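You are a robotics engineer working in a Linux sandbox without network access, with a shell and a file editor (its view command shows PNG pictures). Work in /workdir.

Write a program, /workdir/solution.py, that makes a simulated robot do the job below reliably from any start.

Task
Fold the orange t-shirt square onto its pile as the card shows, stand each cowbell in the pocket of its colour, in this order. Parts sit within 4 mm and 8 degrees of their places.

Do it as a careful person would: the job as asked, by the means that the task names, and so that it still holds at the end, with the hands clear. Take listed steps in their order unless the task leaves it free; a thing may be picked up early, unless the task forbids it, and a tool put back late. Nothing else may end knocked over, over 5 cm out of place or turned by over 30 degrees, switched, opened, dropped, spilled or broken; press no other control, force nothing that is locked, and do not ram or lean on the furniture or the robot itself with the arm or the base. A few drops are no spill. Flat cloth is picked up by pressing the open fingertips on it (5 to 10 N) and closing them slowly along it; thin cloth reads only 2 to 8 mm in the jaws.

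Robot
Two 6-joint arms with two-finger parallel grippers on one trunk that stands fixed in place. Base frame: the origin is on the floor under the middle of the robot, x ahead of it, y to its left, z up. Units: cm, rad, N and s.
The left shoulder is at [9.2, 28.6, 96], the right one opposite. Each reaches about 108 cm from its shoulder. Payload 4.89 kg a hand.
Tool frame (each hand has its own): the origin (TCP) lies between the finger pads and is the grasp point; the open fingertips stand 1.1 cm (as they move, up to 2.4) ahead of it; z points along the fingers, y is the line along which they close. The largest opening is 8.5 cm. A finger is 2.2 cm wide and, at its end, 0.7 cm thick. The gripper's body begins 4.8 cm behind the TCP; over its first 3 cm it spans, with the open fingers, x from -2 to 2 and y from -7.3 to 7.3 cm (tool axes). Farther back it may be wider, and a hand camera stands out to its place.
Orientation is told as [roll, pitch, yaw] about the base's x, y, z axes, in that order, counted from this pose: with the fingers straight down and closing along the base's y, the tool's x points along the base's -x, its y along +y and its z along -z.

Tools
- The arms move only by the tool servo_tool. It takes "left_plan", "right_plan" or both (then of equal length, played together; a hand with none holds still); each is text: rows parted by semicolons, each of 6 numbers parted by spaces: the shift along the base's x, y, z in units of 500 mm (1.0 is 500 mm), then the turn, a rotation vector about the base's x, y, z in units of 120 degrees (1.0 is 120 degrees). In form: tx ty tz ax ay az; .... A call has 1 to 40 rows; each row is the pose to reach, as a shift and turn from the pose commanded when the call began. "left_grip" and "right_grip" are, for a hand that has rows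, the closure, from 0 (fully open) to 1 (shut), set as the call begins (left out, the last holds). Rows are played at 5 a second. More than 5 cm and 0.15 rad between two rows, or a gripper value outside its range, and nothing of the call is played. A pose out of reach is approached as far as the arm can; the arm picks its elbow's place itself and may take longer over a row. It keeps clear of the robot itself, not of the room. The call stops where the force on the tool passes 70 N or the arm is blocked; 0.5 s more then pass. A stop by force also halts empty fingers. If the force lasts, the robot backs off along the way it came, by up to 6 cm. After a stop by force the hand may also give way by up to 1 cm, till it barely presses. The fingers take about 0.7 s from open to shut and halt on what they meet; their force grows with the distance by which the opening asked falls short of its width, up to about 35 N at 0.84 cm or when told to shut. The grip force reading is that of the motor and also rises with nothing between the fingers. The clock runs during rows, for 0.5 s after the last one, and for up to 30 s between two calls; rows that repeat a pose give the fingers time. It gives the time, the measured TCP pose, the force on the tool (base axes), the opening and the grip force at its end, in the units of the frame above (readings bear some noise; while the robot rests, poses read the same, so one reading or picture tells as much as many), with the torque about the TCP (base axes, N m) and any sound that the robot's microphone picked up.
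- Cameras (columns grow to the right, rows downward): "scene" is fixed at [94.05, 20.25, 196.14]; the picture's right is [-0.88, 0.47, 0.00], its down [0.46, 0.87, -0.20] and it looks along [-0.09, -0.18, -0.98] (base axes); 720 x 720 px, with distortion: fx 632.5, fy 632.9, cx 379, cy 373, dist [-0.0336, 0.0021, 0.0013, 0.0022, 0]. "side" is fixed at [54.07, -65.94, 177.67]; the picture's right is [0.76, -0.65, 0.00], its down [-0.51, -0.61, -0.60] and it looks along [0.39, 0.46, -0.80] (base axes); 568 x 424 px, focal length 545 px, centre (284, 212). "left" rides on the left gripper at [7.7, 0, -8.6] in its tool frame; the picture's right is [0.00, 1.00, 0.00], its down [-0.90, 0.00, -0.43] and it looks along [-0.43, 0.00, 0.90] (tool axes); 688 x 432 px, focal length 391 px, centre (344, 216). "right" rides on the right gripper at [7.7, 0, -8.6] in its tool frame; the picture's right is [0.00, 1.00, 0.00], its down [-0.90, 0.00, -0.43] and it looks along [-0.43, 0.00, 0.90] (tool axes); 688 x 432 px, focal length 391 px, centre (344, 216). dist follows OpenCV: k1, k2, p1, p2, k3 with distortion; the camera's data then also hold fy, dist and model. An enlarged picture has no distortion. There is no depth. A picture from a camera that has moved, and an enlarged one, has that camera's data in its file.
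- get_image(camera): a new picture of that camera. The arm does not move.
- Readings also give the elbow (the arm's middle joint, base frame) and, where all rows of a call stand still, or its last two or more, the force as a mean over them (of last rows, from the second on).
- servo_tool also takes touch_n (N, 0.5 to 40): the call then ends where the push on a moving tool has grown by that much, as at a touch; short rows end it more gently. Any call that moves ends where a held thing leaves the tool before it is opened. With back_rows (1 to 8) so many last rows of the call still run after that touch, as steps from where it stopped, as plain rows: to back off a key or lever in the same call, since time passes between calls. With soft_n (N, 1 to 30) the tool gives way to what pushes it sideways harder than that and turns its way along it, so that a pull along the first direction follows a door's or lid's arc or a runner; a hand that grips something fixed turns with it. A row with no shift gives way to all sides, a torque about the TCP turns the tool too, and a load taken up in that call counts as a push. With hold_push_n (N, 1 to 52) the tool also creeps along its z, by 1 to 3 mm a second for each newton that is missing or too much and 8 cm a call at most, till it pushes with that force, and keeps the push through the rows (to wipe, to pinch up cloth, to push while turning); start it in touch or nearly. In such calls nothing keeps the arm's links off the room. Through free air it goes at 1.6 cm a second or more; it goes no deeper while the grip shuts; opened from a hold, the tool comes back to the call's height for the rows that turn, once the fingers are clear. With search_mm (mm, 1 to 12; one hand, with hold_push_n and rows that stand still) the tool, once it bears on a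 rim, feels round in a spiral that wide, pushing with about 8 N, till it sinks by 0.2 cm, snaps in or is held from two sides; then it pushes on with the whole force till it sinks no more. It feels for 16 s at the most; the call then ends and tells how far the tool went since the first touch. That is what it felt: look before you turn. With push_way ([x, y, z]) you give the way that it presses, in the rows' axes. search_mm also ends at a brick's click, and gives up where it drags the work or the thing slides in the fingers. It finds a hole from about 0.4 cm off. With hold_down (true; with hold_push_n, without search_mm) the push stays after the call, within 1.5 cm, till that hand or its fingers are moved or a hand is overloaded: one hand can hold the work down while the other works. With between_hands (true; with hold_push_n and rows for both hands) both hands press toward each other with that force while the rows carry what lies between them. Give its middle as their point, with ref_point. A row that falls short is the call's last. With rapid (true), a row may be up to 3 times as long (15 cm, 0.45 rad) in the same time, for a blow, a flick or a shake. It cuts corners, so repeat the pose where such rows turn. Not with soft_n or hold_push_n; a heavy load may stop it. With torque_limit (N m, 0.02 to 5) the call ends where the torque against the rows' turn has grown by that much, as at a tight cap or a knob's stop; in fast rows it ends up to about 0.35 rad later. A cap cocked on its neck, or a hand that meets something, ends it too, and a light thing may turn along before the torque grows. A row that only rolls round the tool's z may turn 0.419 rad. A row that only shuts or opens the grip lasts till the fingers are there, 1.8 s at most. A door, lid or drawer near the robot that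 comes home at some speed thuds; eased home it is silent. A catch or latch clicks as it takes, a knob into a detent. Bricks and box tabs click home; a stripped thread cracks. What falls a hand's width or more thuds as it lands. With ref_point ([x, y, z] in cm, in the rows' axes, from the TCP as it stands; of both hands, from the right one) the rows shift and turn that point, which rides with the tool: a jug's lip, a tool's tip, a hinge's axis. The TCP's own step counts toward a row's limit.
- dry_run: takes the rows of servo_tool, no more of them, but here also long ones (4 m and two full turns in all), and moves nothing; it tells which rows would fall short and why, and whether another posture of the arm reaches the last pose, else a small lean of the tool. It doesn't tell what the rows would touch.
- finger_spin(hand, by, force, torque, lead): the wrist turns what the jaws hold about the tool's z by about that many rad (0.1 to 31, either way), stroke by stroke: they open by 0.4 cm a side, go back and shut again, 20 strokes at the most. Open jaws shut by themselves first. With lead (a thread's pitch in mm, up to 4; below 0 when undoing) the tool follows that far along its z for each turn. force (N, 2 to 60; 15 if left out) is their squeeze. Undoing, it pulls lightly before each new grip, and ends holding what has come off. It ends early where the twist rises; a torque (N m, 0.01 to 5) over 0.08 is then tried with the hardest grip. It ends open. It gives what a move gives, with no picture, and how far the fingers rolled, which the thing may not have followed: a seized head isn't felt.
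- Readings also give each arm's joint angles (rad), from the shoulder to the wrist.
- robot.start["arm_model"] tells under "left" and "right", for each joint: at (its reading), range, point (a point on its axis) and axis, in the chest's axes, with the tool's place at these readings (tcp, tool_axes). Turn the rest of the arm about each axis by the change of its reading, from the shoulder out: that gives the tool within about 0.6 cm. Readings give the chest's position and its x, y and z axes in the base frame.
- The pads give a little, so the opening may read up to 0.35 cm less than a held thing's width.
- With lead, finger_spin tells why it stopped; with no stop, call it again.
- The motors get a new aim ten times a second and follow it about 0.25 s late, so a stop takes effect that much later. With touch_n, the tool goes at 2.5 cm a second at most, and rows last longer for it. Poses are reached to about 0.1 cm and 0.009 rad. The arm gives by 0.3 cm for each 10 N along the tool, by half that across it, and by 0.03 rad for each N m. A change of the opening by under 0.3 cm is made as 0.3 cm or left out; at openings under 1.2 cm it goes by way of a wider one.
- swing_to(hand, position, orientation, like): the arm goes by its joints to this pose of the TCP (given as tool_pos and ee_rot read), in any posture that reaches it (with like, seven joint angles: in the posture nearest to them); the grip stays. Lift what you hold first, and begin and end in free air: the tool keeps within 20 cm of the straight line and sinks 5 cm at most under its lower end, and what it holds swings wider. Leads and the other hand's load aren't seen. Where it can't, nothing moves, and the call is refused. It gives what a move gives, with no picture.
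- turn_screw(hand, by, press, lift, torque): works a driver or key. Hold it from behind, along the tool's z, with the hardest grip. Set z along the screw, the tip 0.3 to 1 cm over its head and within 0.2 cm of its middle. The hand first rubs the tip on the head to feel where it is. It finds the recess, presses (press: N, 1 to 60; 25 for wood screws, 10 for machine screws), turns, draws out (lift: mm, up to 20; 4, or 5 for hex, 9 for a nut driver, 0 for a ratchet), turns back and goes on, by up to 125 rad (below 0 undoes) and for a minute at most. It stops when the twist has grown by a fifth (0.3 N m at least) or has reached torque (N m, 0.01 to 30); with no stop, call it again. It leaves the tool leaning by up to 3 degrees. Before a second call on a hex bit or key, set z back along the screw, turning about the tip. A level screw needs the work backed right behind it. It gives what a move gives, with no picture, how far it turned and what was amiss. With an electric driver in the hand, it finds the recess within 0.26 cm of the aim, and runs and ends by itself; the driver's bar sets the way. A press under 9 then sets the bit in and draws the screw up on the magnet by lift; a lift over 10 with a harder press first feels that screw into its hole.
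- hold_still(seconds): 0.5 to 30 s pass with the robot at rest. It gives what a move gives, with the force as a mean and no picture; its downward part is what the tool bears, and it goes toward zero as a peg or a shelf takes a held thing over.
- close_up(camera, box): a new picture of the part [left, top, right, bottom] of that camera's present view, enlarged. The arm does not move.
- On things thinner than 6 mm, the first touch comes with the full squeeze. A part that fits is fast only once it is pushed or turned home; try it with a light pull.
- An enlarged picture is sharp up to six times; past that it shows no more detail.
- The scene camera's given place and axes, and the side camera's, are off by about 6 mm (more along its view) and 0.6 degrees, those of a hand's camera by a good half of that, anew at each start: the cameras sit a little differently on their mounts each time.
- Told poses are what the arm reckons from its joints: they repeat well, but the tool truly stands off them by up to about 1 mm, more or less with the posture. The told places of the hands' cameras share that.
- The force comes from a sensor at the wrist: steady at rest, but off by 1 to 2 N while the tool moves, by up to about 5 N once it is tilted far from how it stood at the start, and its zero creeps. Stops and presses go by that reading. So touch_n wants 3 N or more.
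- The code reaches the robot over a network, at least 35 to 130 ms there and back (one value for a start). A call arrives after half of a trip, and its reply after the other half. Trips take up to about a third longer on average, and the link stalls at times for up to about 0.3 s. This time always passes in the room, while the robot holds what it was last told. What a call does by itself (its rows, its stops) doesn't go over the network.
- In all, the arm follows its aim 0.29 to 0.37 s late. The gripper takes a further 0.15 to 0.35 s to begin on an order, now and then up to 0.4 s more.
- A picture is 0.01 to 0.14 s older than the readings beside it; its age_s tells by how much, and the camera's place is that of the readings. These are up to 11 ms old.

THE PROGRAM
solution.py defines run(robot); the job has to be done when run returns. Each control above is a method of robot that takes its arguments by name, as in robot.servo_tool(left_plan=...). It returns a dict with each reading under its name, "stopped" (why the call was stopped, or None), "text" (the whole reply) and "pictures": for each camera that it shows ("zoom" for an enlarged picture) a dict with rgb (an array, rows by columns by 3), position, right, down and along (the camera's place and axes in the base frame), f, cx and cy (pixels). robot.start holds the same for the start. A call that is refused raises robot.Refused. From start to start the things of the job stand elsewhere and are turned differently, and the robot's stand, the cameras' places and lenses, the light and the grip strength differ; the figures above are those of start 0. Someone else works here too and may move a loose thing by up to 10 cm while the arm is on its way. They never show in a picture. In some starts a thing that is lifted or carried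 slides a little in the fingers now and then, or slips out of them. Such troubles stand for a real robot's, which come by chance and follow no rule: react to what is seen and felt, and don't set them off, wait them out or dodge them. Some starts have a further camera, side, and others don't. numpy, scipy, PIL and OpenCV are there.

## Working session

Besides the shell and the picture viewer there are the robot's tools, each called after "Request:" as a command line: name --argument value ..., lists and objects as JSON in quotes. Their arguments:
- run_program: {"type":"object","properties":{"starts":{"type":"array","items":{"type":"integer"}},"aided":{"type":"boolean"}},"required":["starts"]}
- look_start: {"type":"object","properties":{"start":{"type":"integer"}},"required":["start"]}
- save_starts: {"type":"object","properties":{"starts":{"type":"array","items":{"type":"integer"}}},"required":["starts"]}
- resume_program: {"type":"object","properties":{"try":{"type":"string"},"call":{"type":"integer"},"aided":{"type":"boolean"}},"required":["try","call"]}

Start 0 reads:
time: 0.0
left_tool_pos: [61.43, 41.52, 107.69]
left_ee_rot: [0.0, 0.0, 0.0]
left_contact_force: [0.0, 0.0, 0.0]
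left_torque: [0.0, 0.0, 0.0]
left_gripper_width: 8.5
left_finger_force: 0.1
left_joint angles: [-0.236, 0.12, 0.0, 1.613, 1.733, 1.571, -0.236]
left_elbow: [11.11, 42.5, 138.2]
right_tool_pos: [55.27, -9.39, 111.6]
right_ee_rot: [0.0, 0.0, 0.0]
right_contact_force: [0.0, 0.0, 0.0]
right_torque: [0.0, 0.0, 0.0]
right_gripper_width: 8.5
right_finger_force: 0.1
right_joint angles: [0.356, 0.199, 0.0, 1.421, 1.62, 1.571, 0.356]
right_elbow: [13.6, -38.4, 137.71]
chest position: [-0.01, 0.01, 95.99]
chest axes: [[1.0, 0.0, 0.0], [0.0, 1.0, 0.0], [0.0, 0.0, 1.0]]
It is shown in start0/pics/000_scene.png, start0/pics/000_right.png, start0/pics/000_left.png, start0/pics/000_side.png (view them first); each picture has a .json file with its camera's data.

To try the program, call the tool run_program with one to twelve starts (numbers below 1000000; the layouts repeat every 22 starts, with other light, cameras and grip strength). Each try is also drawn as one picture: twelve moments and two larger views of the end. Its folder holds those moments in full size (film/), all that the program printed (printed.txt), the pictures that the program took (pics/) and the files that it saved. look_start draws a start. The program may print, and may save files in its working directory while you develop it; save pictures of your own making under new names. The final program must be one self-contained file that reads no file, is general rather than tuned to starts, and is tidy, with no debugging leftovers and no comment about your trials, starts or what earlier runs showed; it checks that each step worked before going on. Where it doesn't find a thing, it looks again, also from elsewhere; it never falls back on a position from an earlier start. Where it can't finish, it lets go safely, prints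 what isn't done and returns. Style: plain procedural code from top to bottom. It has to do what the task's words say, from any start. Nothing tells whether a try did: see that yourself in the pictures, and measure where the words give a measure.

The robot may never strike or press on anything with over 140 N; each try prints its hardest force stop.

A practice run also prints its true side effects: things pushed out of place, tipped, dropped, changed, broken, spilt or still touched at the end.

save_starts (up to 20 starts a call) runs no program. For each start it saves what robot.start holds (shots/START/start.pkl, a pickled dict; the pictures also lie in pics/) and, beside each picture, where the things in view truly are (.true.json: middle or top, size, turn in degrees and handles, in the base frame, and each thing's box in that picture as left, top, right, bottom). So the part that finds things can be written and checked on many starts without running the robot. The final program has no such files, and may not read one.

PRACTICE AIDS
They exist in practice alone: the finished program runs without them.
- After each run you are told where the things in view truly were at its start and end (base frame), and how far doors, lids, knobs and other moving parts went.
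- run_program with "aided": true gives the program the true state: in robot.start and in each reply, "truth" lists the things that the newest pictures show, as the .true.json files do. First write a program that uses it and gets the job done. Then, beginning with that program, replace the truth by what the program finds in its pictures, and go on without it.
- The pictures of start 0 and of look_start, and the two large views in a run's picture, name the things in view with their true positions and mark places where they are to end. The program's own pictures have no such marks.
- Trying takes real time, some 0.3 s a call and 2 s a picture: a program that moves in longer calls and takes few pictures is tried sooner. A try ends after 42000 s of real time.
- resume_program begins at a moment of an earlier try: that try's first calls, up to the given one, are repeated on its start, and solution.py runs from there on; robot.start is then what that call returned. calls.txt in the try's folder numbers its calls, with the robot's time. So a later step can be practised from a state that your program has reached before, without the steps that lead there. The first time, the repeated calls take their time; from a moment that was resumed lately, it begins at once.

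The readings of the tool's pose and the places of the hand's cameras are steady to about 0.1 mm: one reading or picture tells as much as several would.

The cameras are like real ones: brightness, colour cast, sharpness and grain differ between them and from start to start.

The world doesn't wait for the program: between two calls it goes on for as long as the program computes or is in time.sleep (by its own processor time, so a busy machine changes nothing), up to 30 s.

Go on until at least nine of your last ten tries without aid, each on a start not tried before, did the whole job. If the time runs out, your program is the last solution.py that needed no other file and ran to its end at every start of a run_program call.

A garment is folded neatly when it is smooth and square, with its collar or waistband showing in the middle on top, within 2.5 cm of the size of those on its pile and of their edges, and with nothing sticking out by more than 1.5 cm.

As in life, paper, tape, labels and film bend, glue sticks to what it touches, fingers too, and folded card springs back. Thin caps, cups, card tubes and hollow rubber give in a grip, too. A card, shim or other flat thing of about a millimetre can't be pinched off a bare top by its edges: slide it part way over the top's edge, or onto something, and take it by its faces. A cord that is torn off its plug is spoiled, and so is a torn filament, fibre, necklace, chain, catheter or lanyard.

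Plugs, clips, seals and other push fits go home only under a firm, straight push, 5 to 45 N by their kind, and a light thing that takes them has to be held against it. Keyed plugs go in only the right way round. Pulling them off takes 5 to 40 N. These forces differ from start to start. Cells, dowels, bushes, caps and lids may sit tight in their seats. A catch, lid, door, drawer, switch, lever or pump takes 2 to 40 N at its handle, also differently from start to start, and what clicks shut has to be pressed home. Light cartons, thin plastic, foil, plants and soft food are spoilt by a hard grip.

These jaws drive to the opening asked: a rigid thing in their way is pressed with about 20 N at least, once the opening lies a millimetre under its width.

```bash
cd /workdir; ls -laR . | head -50; for f in start0/pics/*.json; do echo $f; cat $f; echo; done; nproc; free -g; python3 -V
```

```text
.:
total 16
drwxr-xr-x  4 agent agent 4096 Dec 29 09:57 .
drwxr-xr-x 22 root  root  4096 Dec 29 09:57 ..
drwxr-xr-x  2 agent agent 4096 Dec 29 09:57 pics
drwxr-xr-x  3 agent agent 4096 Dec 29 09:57 start0

./pics:
total 8
drwxr-xr-x 2 agent agent 4096 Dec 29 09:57 .
drwxr-xr-x 4 agent agent 4096 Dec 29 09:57 ..

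./start0:
total 12
drwxr-xr-x 3 agent agent 4096 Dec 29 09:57 .
drwxr-xr-x 4 agent agent 4096 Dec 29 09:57 ..
drwxr-xr-x 2 agent agent 4096 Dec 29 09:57 pics

./start0/pics:
total 1880
drwxr-xr-x 2 agent agent   4096 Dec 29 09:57 .
drwxr-xr-x 3 agent agent   4096 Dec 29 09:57 ..
-rw-r--r-- 1 agent agent    191 Jan  1  1970 000_left.json
-rw-r--r-- 1 agent agent 305992 Jan  1  1970 000_left.png
-rw-r--r-- 1 agent agent    194 Jan  1  1970 000_right.json
-rw-r--r-- 1 agent agent 371747 Jan  1  1970 000_right.png
-rw-r--r-- 1 agent agent    272 Jan  1  1970 000_scene.json
-rw-r--r-- 1 agent agent 817168 Jan  1  1970 000_scene.png
-rw-r--r-- 1 agent agent    196 Jan  1  1970 000_side.json
-rw-r--r-- 1 agent agent 397542 Jan  1  1970 000_side.png
start0/pics/000_left.json
{"position": [53.68, 41.59, 116.47], "right": [0.0005, 1.0, -0.0006], "down": [0.9028, -0.0002, 0.43], "along": [0.43, -0.0007, -0.9028], "f": 391.1, "cx": 344.0, "cy": 216.0, "age_s": 0.024}
start0/pics/000_right.json
{"position": [47.55, -9.5, 120.18], "right": [0.0007, 1.0, -0.0001], "down": [0.9025, -0.0006, 0.4308], "along": [0.4308, -0.0004, -0.9025], "f": 391.1, "cx": 344.0, "cy": 216.0, "age_s": 0.032}
start0/pics/000_scene.json
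{"position": [94.05, 20.25, 196.14], "right": [-0.8842, 0.467, 0.0], "down": [0.4574, 0.866, -0.2023], "along": [-0.0945, -0.1789, -0.9793], "f": 632.5, "cx": 379.0, "cy": 373.0, "fy": 632.9, "dist": [-0.0336, 0.0021, 0.0013, 0.0022, 0], "model": "radial", "age_s": 0.122}
start0/pics/000_side.json
{"position": [54.07, -65.94, 177.67], "right": [0.7632, -0.6462, 0.0], "down": [-0.5146, -0.6078, -0.6048], "along": [0.3908, 0.4616, -0.7964], "f": 545.3, "cx": 284.0, "cy": 212.0, "age_s": 0.09}
2
               total        used        free      shared  buff/cache   available
Mem:               3           0           3           0           0           3
Swap:              0           0           0
Python 3.13.15
```

View /workdir/start0/pics/000_scene.png

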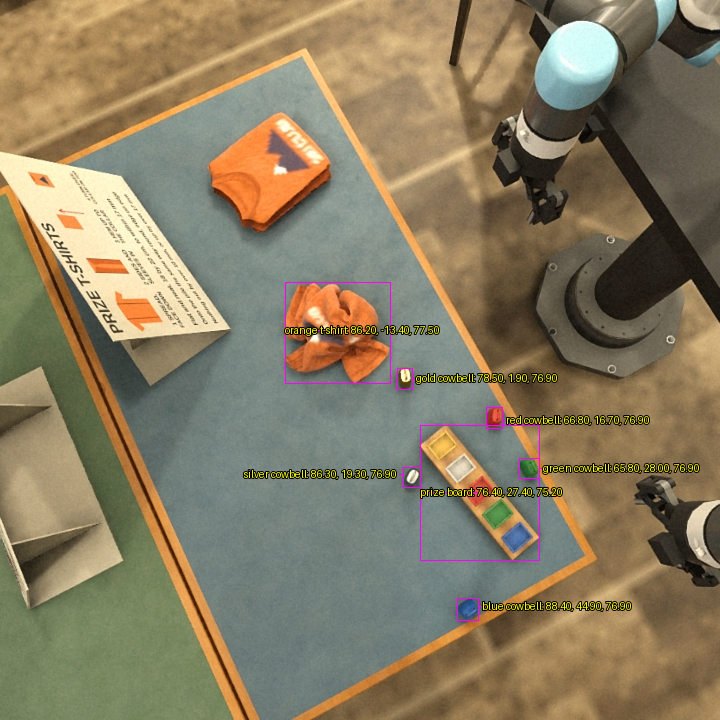

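View /workdir/start0/pics/000_right.png

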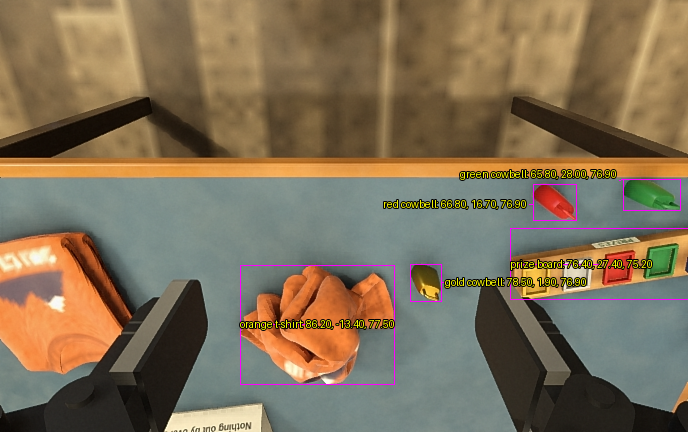

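View /workdir/start0/pics/000_left.png

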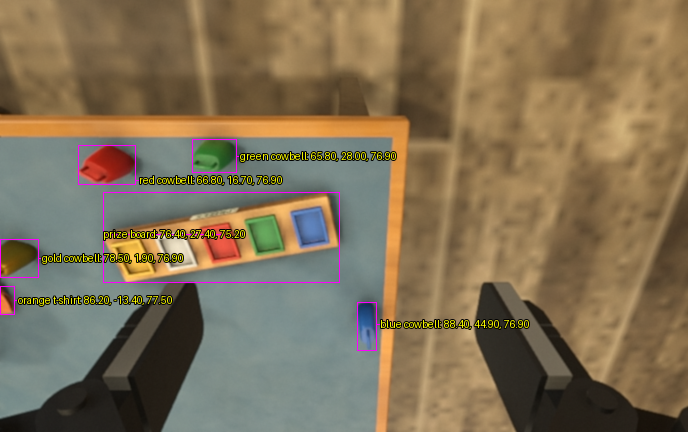

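View /workdir/start0/pics/000_side.png

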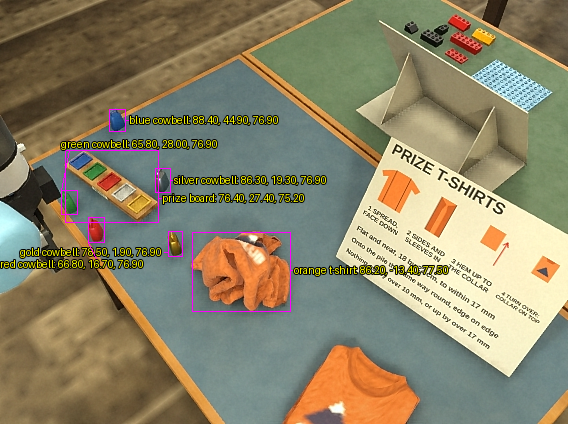

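Request:
save_starts --starts '[0,1,2,3,4,5,6,7,8,9,10,11,12,13,14,15,16,17,18,19]'

```text
shots/0: start.pkl, pics/000_scene.true.json, pics/000_right.true.json, pics/000_left.true.json, pics/000_side.true.json
shots/1: start.pkl, pics/000_scene.true.json, pics/000_right.true.json, pics/000_left.true.json, pics/000_side.true.json
shots/2: start.pkl, pics/000_scene.true.json, pics/000_right.true.json, pics/000_left.true.json, pics/000_side.true.json
shots/3: start.pkl, pics/000_scene.true.json, pics/000_right.true.json, pics/000_left.true.json, pics/000_side.true.json
shots/4: start.pkl, pics/000_scene.true.json, pics/000_right.true.json, pics/000_left.true.json, pics/000_side.true.json
shots/5: start.pkl, pics/000_scene.true.json, pics/000_right.true.json, pics/000_left.true.json, pics/000_side.true.json
shots/6: start.pkl, pics/000_scene.true.json, pics/000_right.true.json, pics/000_left.true.json, pics/000_side.true.json
shots/7: start.pkl, pics/000_scene.true.json, pics/000_right.true.json, pics/000_left.true.json, pics/000_side.true.json
shots/8: start.pkl, pics/000_scene.true.json, pics/000_right.true.json, pics/000_left.true.json, pics/000_side.true.json
shots/9: start.pkl, pics/000_scene.true.json, pics/000_right.true.json, pics/000_left.true.json, pics/000_side.true.json
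shots/10: start.pkl, pics/000_scene.true.json, pics/000_right.true.json, pics/000_left.true.json, pics/000_side.true.json
shots/11: start.pkl, pics/000_scene.true.json, pics/000_right.true.json, pics/000_left.true.json, pics/000_side.true.json
shots/12: start.pkl, pics/000_scene.true.json, pics/000_right.true.json, pics/000_left.true.json, pics/000_side.true.json
shots/13: start.pkl, pics/000_scene.true.json, pics/000_right.true.json, pics/000_left.true.json, pics/000_side.true.json
shots/14: start.pkl, pics/000_scene.true.json, pics/000_right.true.json, pics/000_left.true.json, pics/000_side.true.json
shots/15: start.pkl, pics/000_scene.true.json, pics/000_right.true.json, pics/000_left.true.json, pics/000_side.true.json
shots/16: start.pkl, pics/000_scene.true.json, pics/000_right.true.json, pics/000_left.true.json, pics/000_side.true.json
shots/17: start.pkl, pics/000_scene.true.json, pics/000_right.true.json, pics/000_left.true.json, pics/000_side.true.json
shots/18: start.pkl, pics/000_scene.true.json, pics/000_right.true.json, pics/000_left.true.json, pics/000_side.true.json
shots/19: start.pkl, pics/000_scene.true.json, pics/000_right.true.json, pics/000_left.true.json, pics/000_side.true.json
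```

Request:
save_starts --starts '[20,21,22,23,24,25,26,27,28,29,30,31,32,33,34,35,36,37,38,39]'

```text
shots/20: start.pkl, pics/000_scene.true.json, pics/000_right.true.json, pics/000_left.true.json, pics/000_side.true.json
shots/21: start.pkl, pics/000_scene.true.json, pics/000_right.true.json, pics/000_left.true.json, pics/000_side.true.json
shots/22: start.pkl, pics/000_scene.true.json, pics/000_right.true.json, pics/000_left.true.json, pics/000_side.true.json
shots/23: start.pkl, pics/000_scene.true.json, pics/000_right.true.json, pics/000_left.true.json, pics/000_side.true.json
shots/24: start.pkl, pics/000_scene.true.json, pics/000_right.true.json, pics/000_left.true.json, pics/000_side.true.json
shots/25: start.pkl, pics/000_scene.true.json, pics/000_right.true.json, pics/000_left.true.json, pics/000_side.true.json
shots/26: start.pkl, pics/000_scene.true.json, pics/000_right.true.json, pics/000_left.true.json, pics/000_side.true.json
shots/27: start.pkl, pics/000_scene.true.json, pics/000_right.true.json, pics/000_left.true.json, pics/000_side.true.json
shots/28: start.pkl, pics/000_scene.true.json, pics/000_right.true.json, pics/000_left.true.json, pics/000_side.true.json
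shots/29: start.pkl, pics/000_scene.true.json, pics/000_right.true.json, pics/000_left.true.json, pics/000_side.true.json
shots/30: start.pkl, pics/000_scene.true.json, pics/000_right.true.json, pics/000_left.true.json, pics/000_side.true.json
shots/31: start.pkl, pics/000_scene.true.json, pics/000_right.true.json, pics/000_left.true.json, pics/000_side.true.json
shots/32: start.pkl, pics/000_scene.true.json, pics/000_right.true.json, pics/000_left.true.json, pics/000_side.true.json
shots/33: start.pkl, pics/000_scene.true.json, pics/000_right.true.json, pics/000_left.true.json, pics/000_side.true.json
shots/34: start.pkl, pics/000_scene.true.json, pics/000_right.true.json, pics/000_left.true.json, pics/000_side.true.json
shots/35: start.pkl, pics/000_scene.true.json, pics/000_right.true.json, pics/000_left.true.json, pics/000_side.true.json
shots/36: start.pkl, pics/000_scene.true.json, pics/000_right.true.json, pics/000_left.true.json, pics/000_side.true.json
shots/37: start.pkl, pics/000_scene.true.json, pics/000_right.true.json, pics/000_left.true.json, pics/000_side.true.json
shots/38: start.pkl, pics/000_scene.true.json, pics/000_right.true.json, pics/000_left.true.json, pics/000_side.true.json
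shots/39: start.pkl, pics/000_scene.true.json, pics/000_right.true.json, pics/000_left.true.json, pics/000_side.true.json
```

```bash
cd /workdir; ls shots/0 shots/0/pics; cat shots/0/pics/000_scene.true.json; echo; python3 -c "
import pickle
d=pickle.load(open('shots/0/start.pkl','rb'))
for k,v in d.items():
    if k=='pictures':
        for c,p in v.items(): print(c,{a:(b.shape if a=='rgb' else b) for a,b in p.items()})
    else: print(k,':',v)
"; pip list 2>/dev/null; which gcc g++ cc clang
```

```text
shots/0:
pics
start.pkl

shots/0/pics:
000_left.json
000_left.png
000_left.true.json
000_right.json
000_right.png
000_right.true.json
000_scene.json
000_scene.png
000_scene.true.json
000_side.json
000_side.png
000_side.true.json
{"time_s": 0.0, "things": [{"name": "orange t-shirt", "centre": [86.2, -13.4, 77.5], "corners": [[77.2, -13.3, 74.2], [88.5, -24.8, 75.1], [97.4, -11.6, 74.1], [85.5, -1.9, 74.2]], "top_z": 85.8, "own_corners": [[81.6, -12.6, 74.3], [85.3, -14.4, 74.1], [88.3, -21.7, 74.1], [87.4, -3.0, 74.1]], "lies_open": 0.21, "neck": [91.7, -13.7, 74.7], "box": [285, 282, 390, 383]}, {"name": "prize board", "centre": [76.4, 27.4, 75.2], "size": [6.6, 27.0, 2.4], "yaw": 11.0, "tilt": 0, "foot_top_z": [74.0, 76.4], "box": [420, 425, 539, 560]}, {"name": "gold cowbell", "centre": [78.5, 1.9, 76.9], "size": [3.7, 2.5, 5.9], "yaw": -111.0, "tilt": 0, "foot_top_z": [74.0, 79.9], "box": [397, 368, 412, 389]}, {"name": "silver cowbell", "centre": [86.3, 19.3, 76.9], "size": [3.7, 2.5, 5.9], "yaw": 32.0, "tilt": 0, "foot_top_z": [74.0, 79.9], "box": [403, 467, 420, 487]}, {"name": "red cowbell", "centre": [66.8, 16.7, 76.9], "size": [3.7, 2.5, 5.9], "yaw": 55.0, "tilt": 0, "foot_top_z": [74.0, 79.9], "box": [486, 407, 502, 428]}, {"name": "green cowbell", "centre":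 [65.8, 28.0, 76.9], "size": [3.7, 2.5, 5.9], "yaw": 83.0, "tilt": 0, "foot_top_z": [74.0, 79.9], "box": [519, 458, 539, 478]}, {"name": "blue cowbell", "centre": [88.4, 44.9, 76.9], "size": [3.7, 2.5, 5.9], "yaw": 5.0, "tilt": 0, "foot_top_z": [74.0, 79.9], "box": [457, 598, 478, 620]}]}
stopped : None
text : time: 0.0
left_tool_pos: [61.43, 41.52, 107.69]
left_ee_rot: [0.0, 0.0, 0.0]
left_contact_force: [0.0, 0.0, 0.0]
left_torque: [0.0, 0.0, 0.0]
left_gripper_width: 8.5
left_finger_force: 0.1
left_joint angles: [-0.236, 0.12, 0.0, 1.613, 1.733, 1.571, -0.236]
left_elbow: [11.11, 42.5, 138.2]
right_tool_pos: [55.27, -9.39, 111.6]
right_ee_rot: [0.0, 0.0, 0.0]
right_contact_force: [0.0, 0.0, 0.0]
right_torque: [0.0, 0.0, 0.0]
right_gripper_width: 8.5
right_finger_force: 0.1
right_joint angles: [0.356, 0.199, 0.0, 1.421, 1.62, 1.571, 0.356]
right_elbow: [13.6, -38.4, 137.71]
chest position: [-0.01, 0.01, 95.99]
chest axes: [[1.0, 0.0, 0.0], [0.0, 1.0, 0.0], [0.0, 0.0, 1.0]]
time : 0.0
left_tool_pos : [61.43, 41.52, 107.69]
left_ee_rot : [0.0, 0.0, 0.0]
left_contact_force : [0.0, 0.0, 0.0]
left_torque : [0.0, 0.0, 0.0]
left_gripper_width : 8.5
left_finger_force : 0.1
left_joint angles : [-0.236, 0.12, 0.0, 1.613, 1.733, 1.571, -0.236]
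left_elbow : [11.11, 42.5, 138.2]
right_tool_pos : [55.27, -9.39, 111.6]
right_ee_rot : [0.0, 0.0, 0.0]
right_contact_force : [0.0, 0.0, 0.0]
right_torque : [0.0, 0.0, 0.0]
right_gripper_width : 8.5
right_finger_force : 0.1
right_joint angles : [0.356, 0.199, 0.0, 1.421, 1.62, 1.571, 0.356]
right_elbow : [13.6, -38.4, 137.71]
chest position : [-0.01, 0.01, 95.99]
chest axes : [[1.0, 0.0, 0.0], [0.0, 1.0, 0.0], [0.0, 0.0, 1.0]]
scene {'position': array([ 94.05,  20.25, 196.14]), 'right': array([-0.8842,  0.467 ,  0.    ]), 'down': array([ 0.4574,  0.866 , -0.2023]), 'along': array([-0.0945, -0.1789, -0.9793]), 'f': 632.5, 'cx': 379.0, 'cy': 373.0, 'fy': 632.9, 'dist': array([-0.0336,  0.0021,  0.0013,  0.0022,  0.    ]), 'model': 'radial', 'age_s': 0.122, 'rgb': (720, 720, 3)}
right {'position': array([ 47.55,  -9.5 , 120.18]), 'right': array([ 7.e-04,  1.e+00, -1.e-04]), 'down': array([ 9.025e-01, -6.000e-04,  4.308e-01]), 'along': array([ 4.308e-01, -4.000e-04, -9.025e-01]), 'f': 391.1, 'cx': 344.0, 'cy': 216.0, 'age_s': 0.032, 'rgb': (432, 688, 3)}
left {'position': array([ 53.68,  41.59, 116.47]), 'right': array([ 5.e-04,  1.e+00, -6.e-04]), 'down': array([ 9.028e-01, -2.000e-04,  4.300e-01]), 'along': array([ 4.300e-01, -7.000e-04, -9.028e-01]), 'f': 391.1, 'cx': 344.0, 'cy': 216.0, 'age_s': 0.024, 'rgb': (432, 688, 3)}
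side {'position': array([ 54.07, -65.94, 177.67]), 'right': array([ 0.7632, -0.6462,  0.    ]), 'down': array([-0.5146, -0.6078, -0.6048]), 'along': array([ 0.3908,  0.4616, -0.7964]), 'f': 545.3, 'cx': 284.0, 'cy': 212.0, 'age_s': 0.09, 'rgb': (424, 568, 3)}
arm_model : {'left': {'at': [-0.23597, 0.12043, 0.0, 1.61199, 1.73241, 1.57045, -0.23597], 'range': [[-2.96706, 2.96706], [-1.65806, 1.95477], [0.0, 0.0], [0.03491, 2.86234], [-1.15192, 4.76475], [-2.96706, 2.96706], [-3.05433, 3.05433]], 'point': [[6.0, 42.0, 0.0], [9.23, 28.58, 0.0], [9.23, 28.58, 0.0], [11.13, 42.51, 42.19], [48.74, 51.56, 35.89], [51.71, 39.21, 35.89], [61.44, 41.55, 25.89]], 'axis': [[0.0, 0.0, -1.0], [-0.2338, 0.9723, 0.0], [0.0, 0.0, 0.0], [-0.2338, 0.9723, 0.0], [0.2338, -0.9723, 0.0], [0.9723, 0.2338, 0.0001], [-0.0002, 0.0004, 1.0]], 'slides': [False, False, False, False, False, False, False], 'tcp': [61.44, 41.54, 11.68], 'tool_axes': [[-1.0, -0.0001, -0.0002], [-0.0001, 1.0, -0.0004], [0.0002, -0.0004, -1.0]]}, 'right': {'at': [0.35622, 0.19862, 0.0, 1.42017, 1.61949, 1.57097, 0.35605], 'range': [[-2.96706, 2.96706], [-1.65806, 1.95477], [0.0, 0.0], [0.03491, 2.86234], [-1.15192, 4.76475], [-2.96706, 2.96706], [-3.05433, 3.05433]], 'point': [[6.0, -42.0, 0.0], [1.19, -29.07, 0.0], [1.19, -29.07, 0.0], [13.61, -38.42, 41.67], [50.31, -24.77, 39.79], [45.88, -12.86, 39.79], [55.26, -9.38, 29.8]], 'axis': [[0.0, 0.0, 1.0], [-0.3487, 0.9372, 0.0], [0.0, 0.0, 0.0], [-0.3487, 0.9372, 0.0], [0.3487, -0.9372, 0.0], [-0.9372, -0.3487, -0.0008], [0.0009, 0.0001, -1.0]], 'slides': [False, False, False, False, False, False, False], 'tcp': [55.27, -9.38, 15.59], 'tool_axes': [[-1.0, -0.0001, -0.0009], [-0.0001, 1.0, 0.0001], [0.0009, 0.0001, -1.0]]}}which: no gcc in (/usr/local/sbin:/usr/local/bin:/usr/sbin:/usr/bin:/sbin:/bin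)
which: no g++ in (/usr/local/sbin:/usr/local/bin:/usr/sbin:/usr/bin:/sbin:/bin)
which: no cc in (/usr/local/sbin:/usr/local/bin:/usr/sbin:/usr/bin:/sbin:/bin)
which: no clang in (/usr/local/sbin:/usr/local/bin:/usr/sbin:/usr/bin:/sbin:/bin)
```

```bash
cd /workdir; mkdir -p tmp; python3 -c "
from PIL import Image, ImageDraw
for k,rng in enumerate([range(0,6),range(6,12),range(12,18),range(18,24)]):
    W=Image.new('RGB',(3*620,2*620))
    for i,s in enumerate(rng):
        im=Image.open(f'shots/{s}/pics/000_scene.png').convert('RGB'); sz=im.size
        im.thumbnail((620,620))
        ImageDraw.Draw(im).text((5,5),str(s)+' '+str(sz),fill='white')
        W.paste(im,((i%3)*620,(i//3)*620))
    W.save(f'tmp/m{k}.jpg',quality=88)
"
```

```text
(no output)
```

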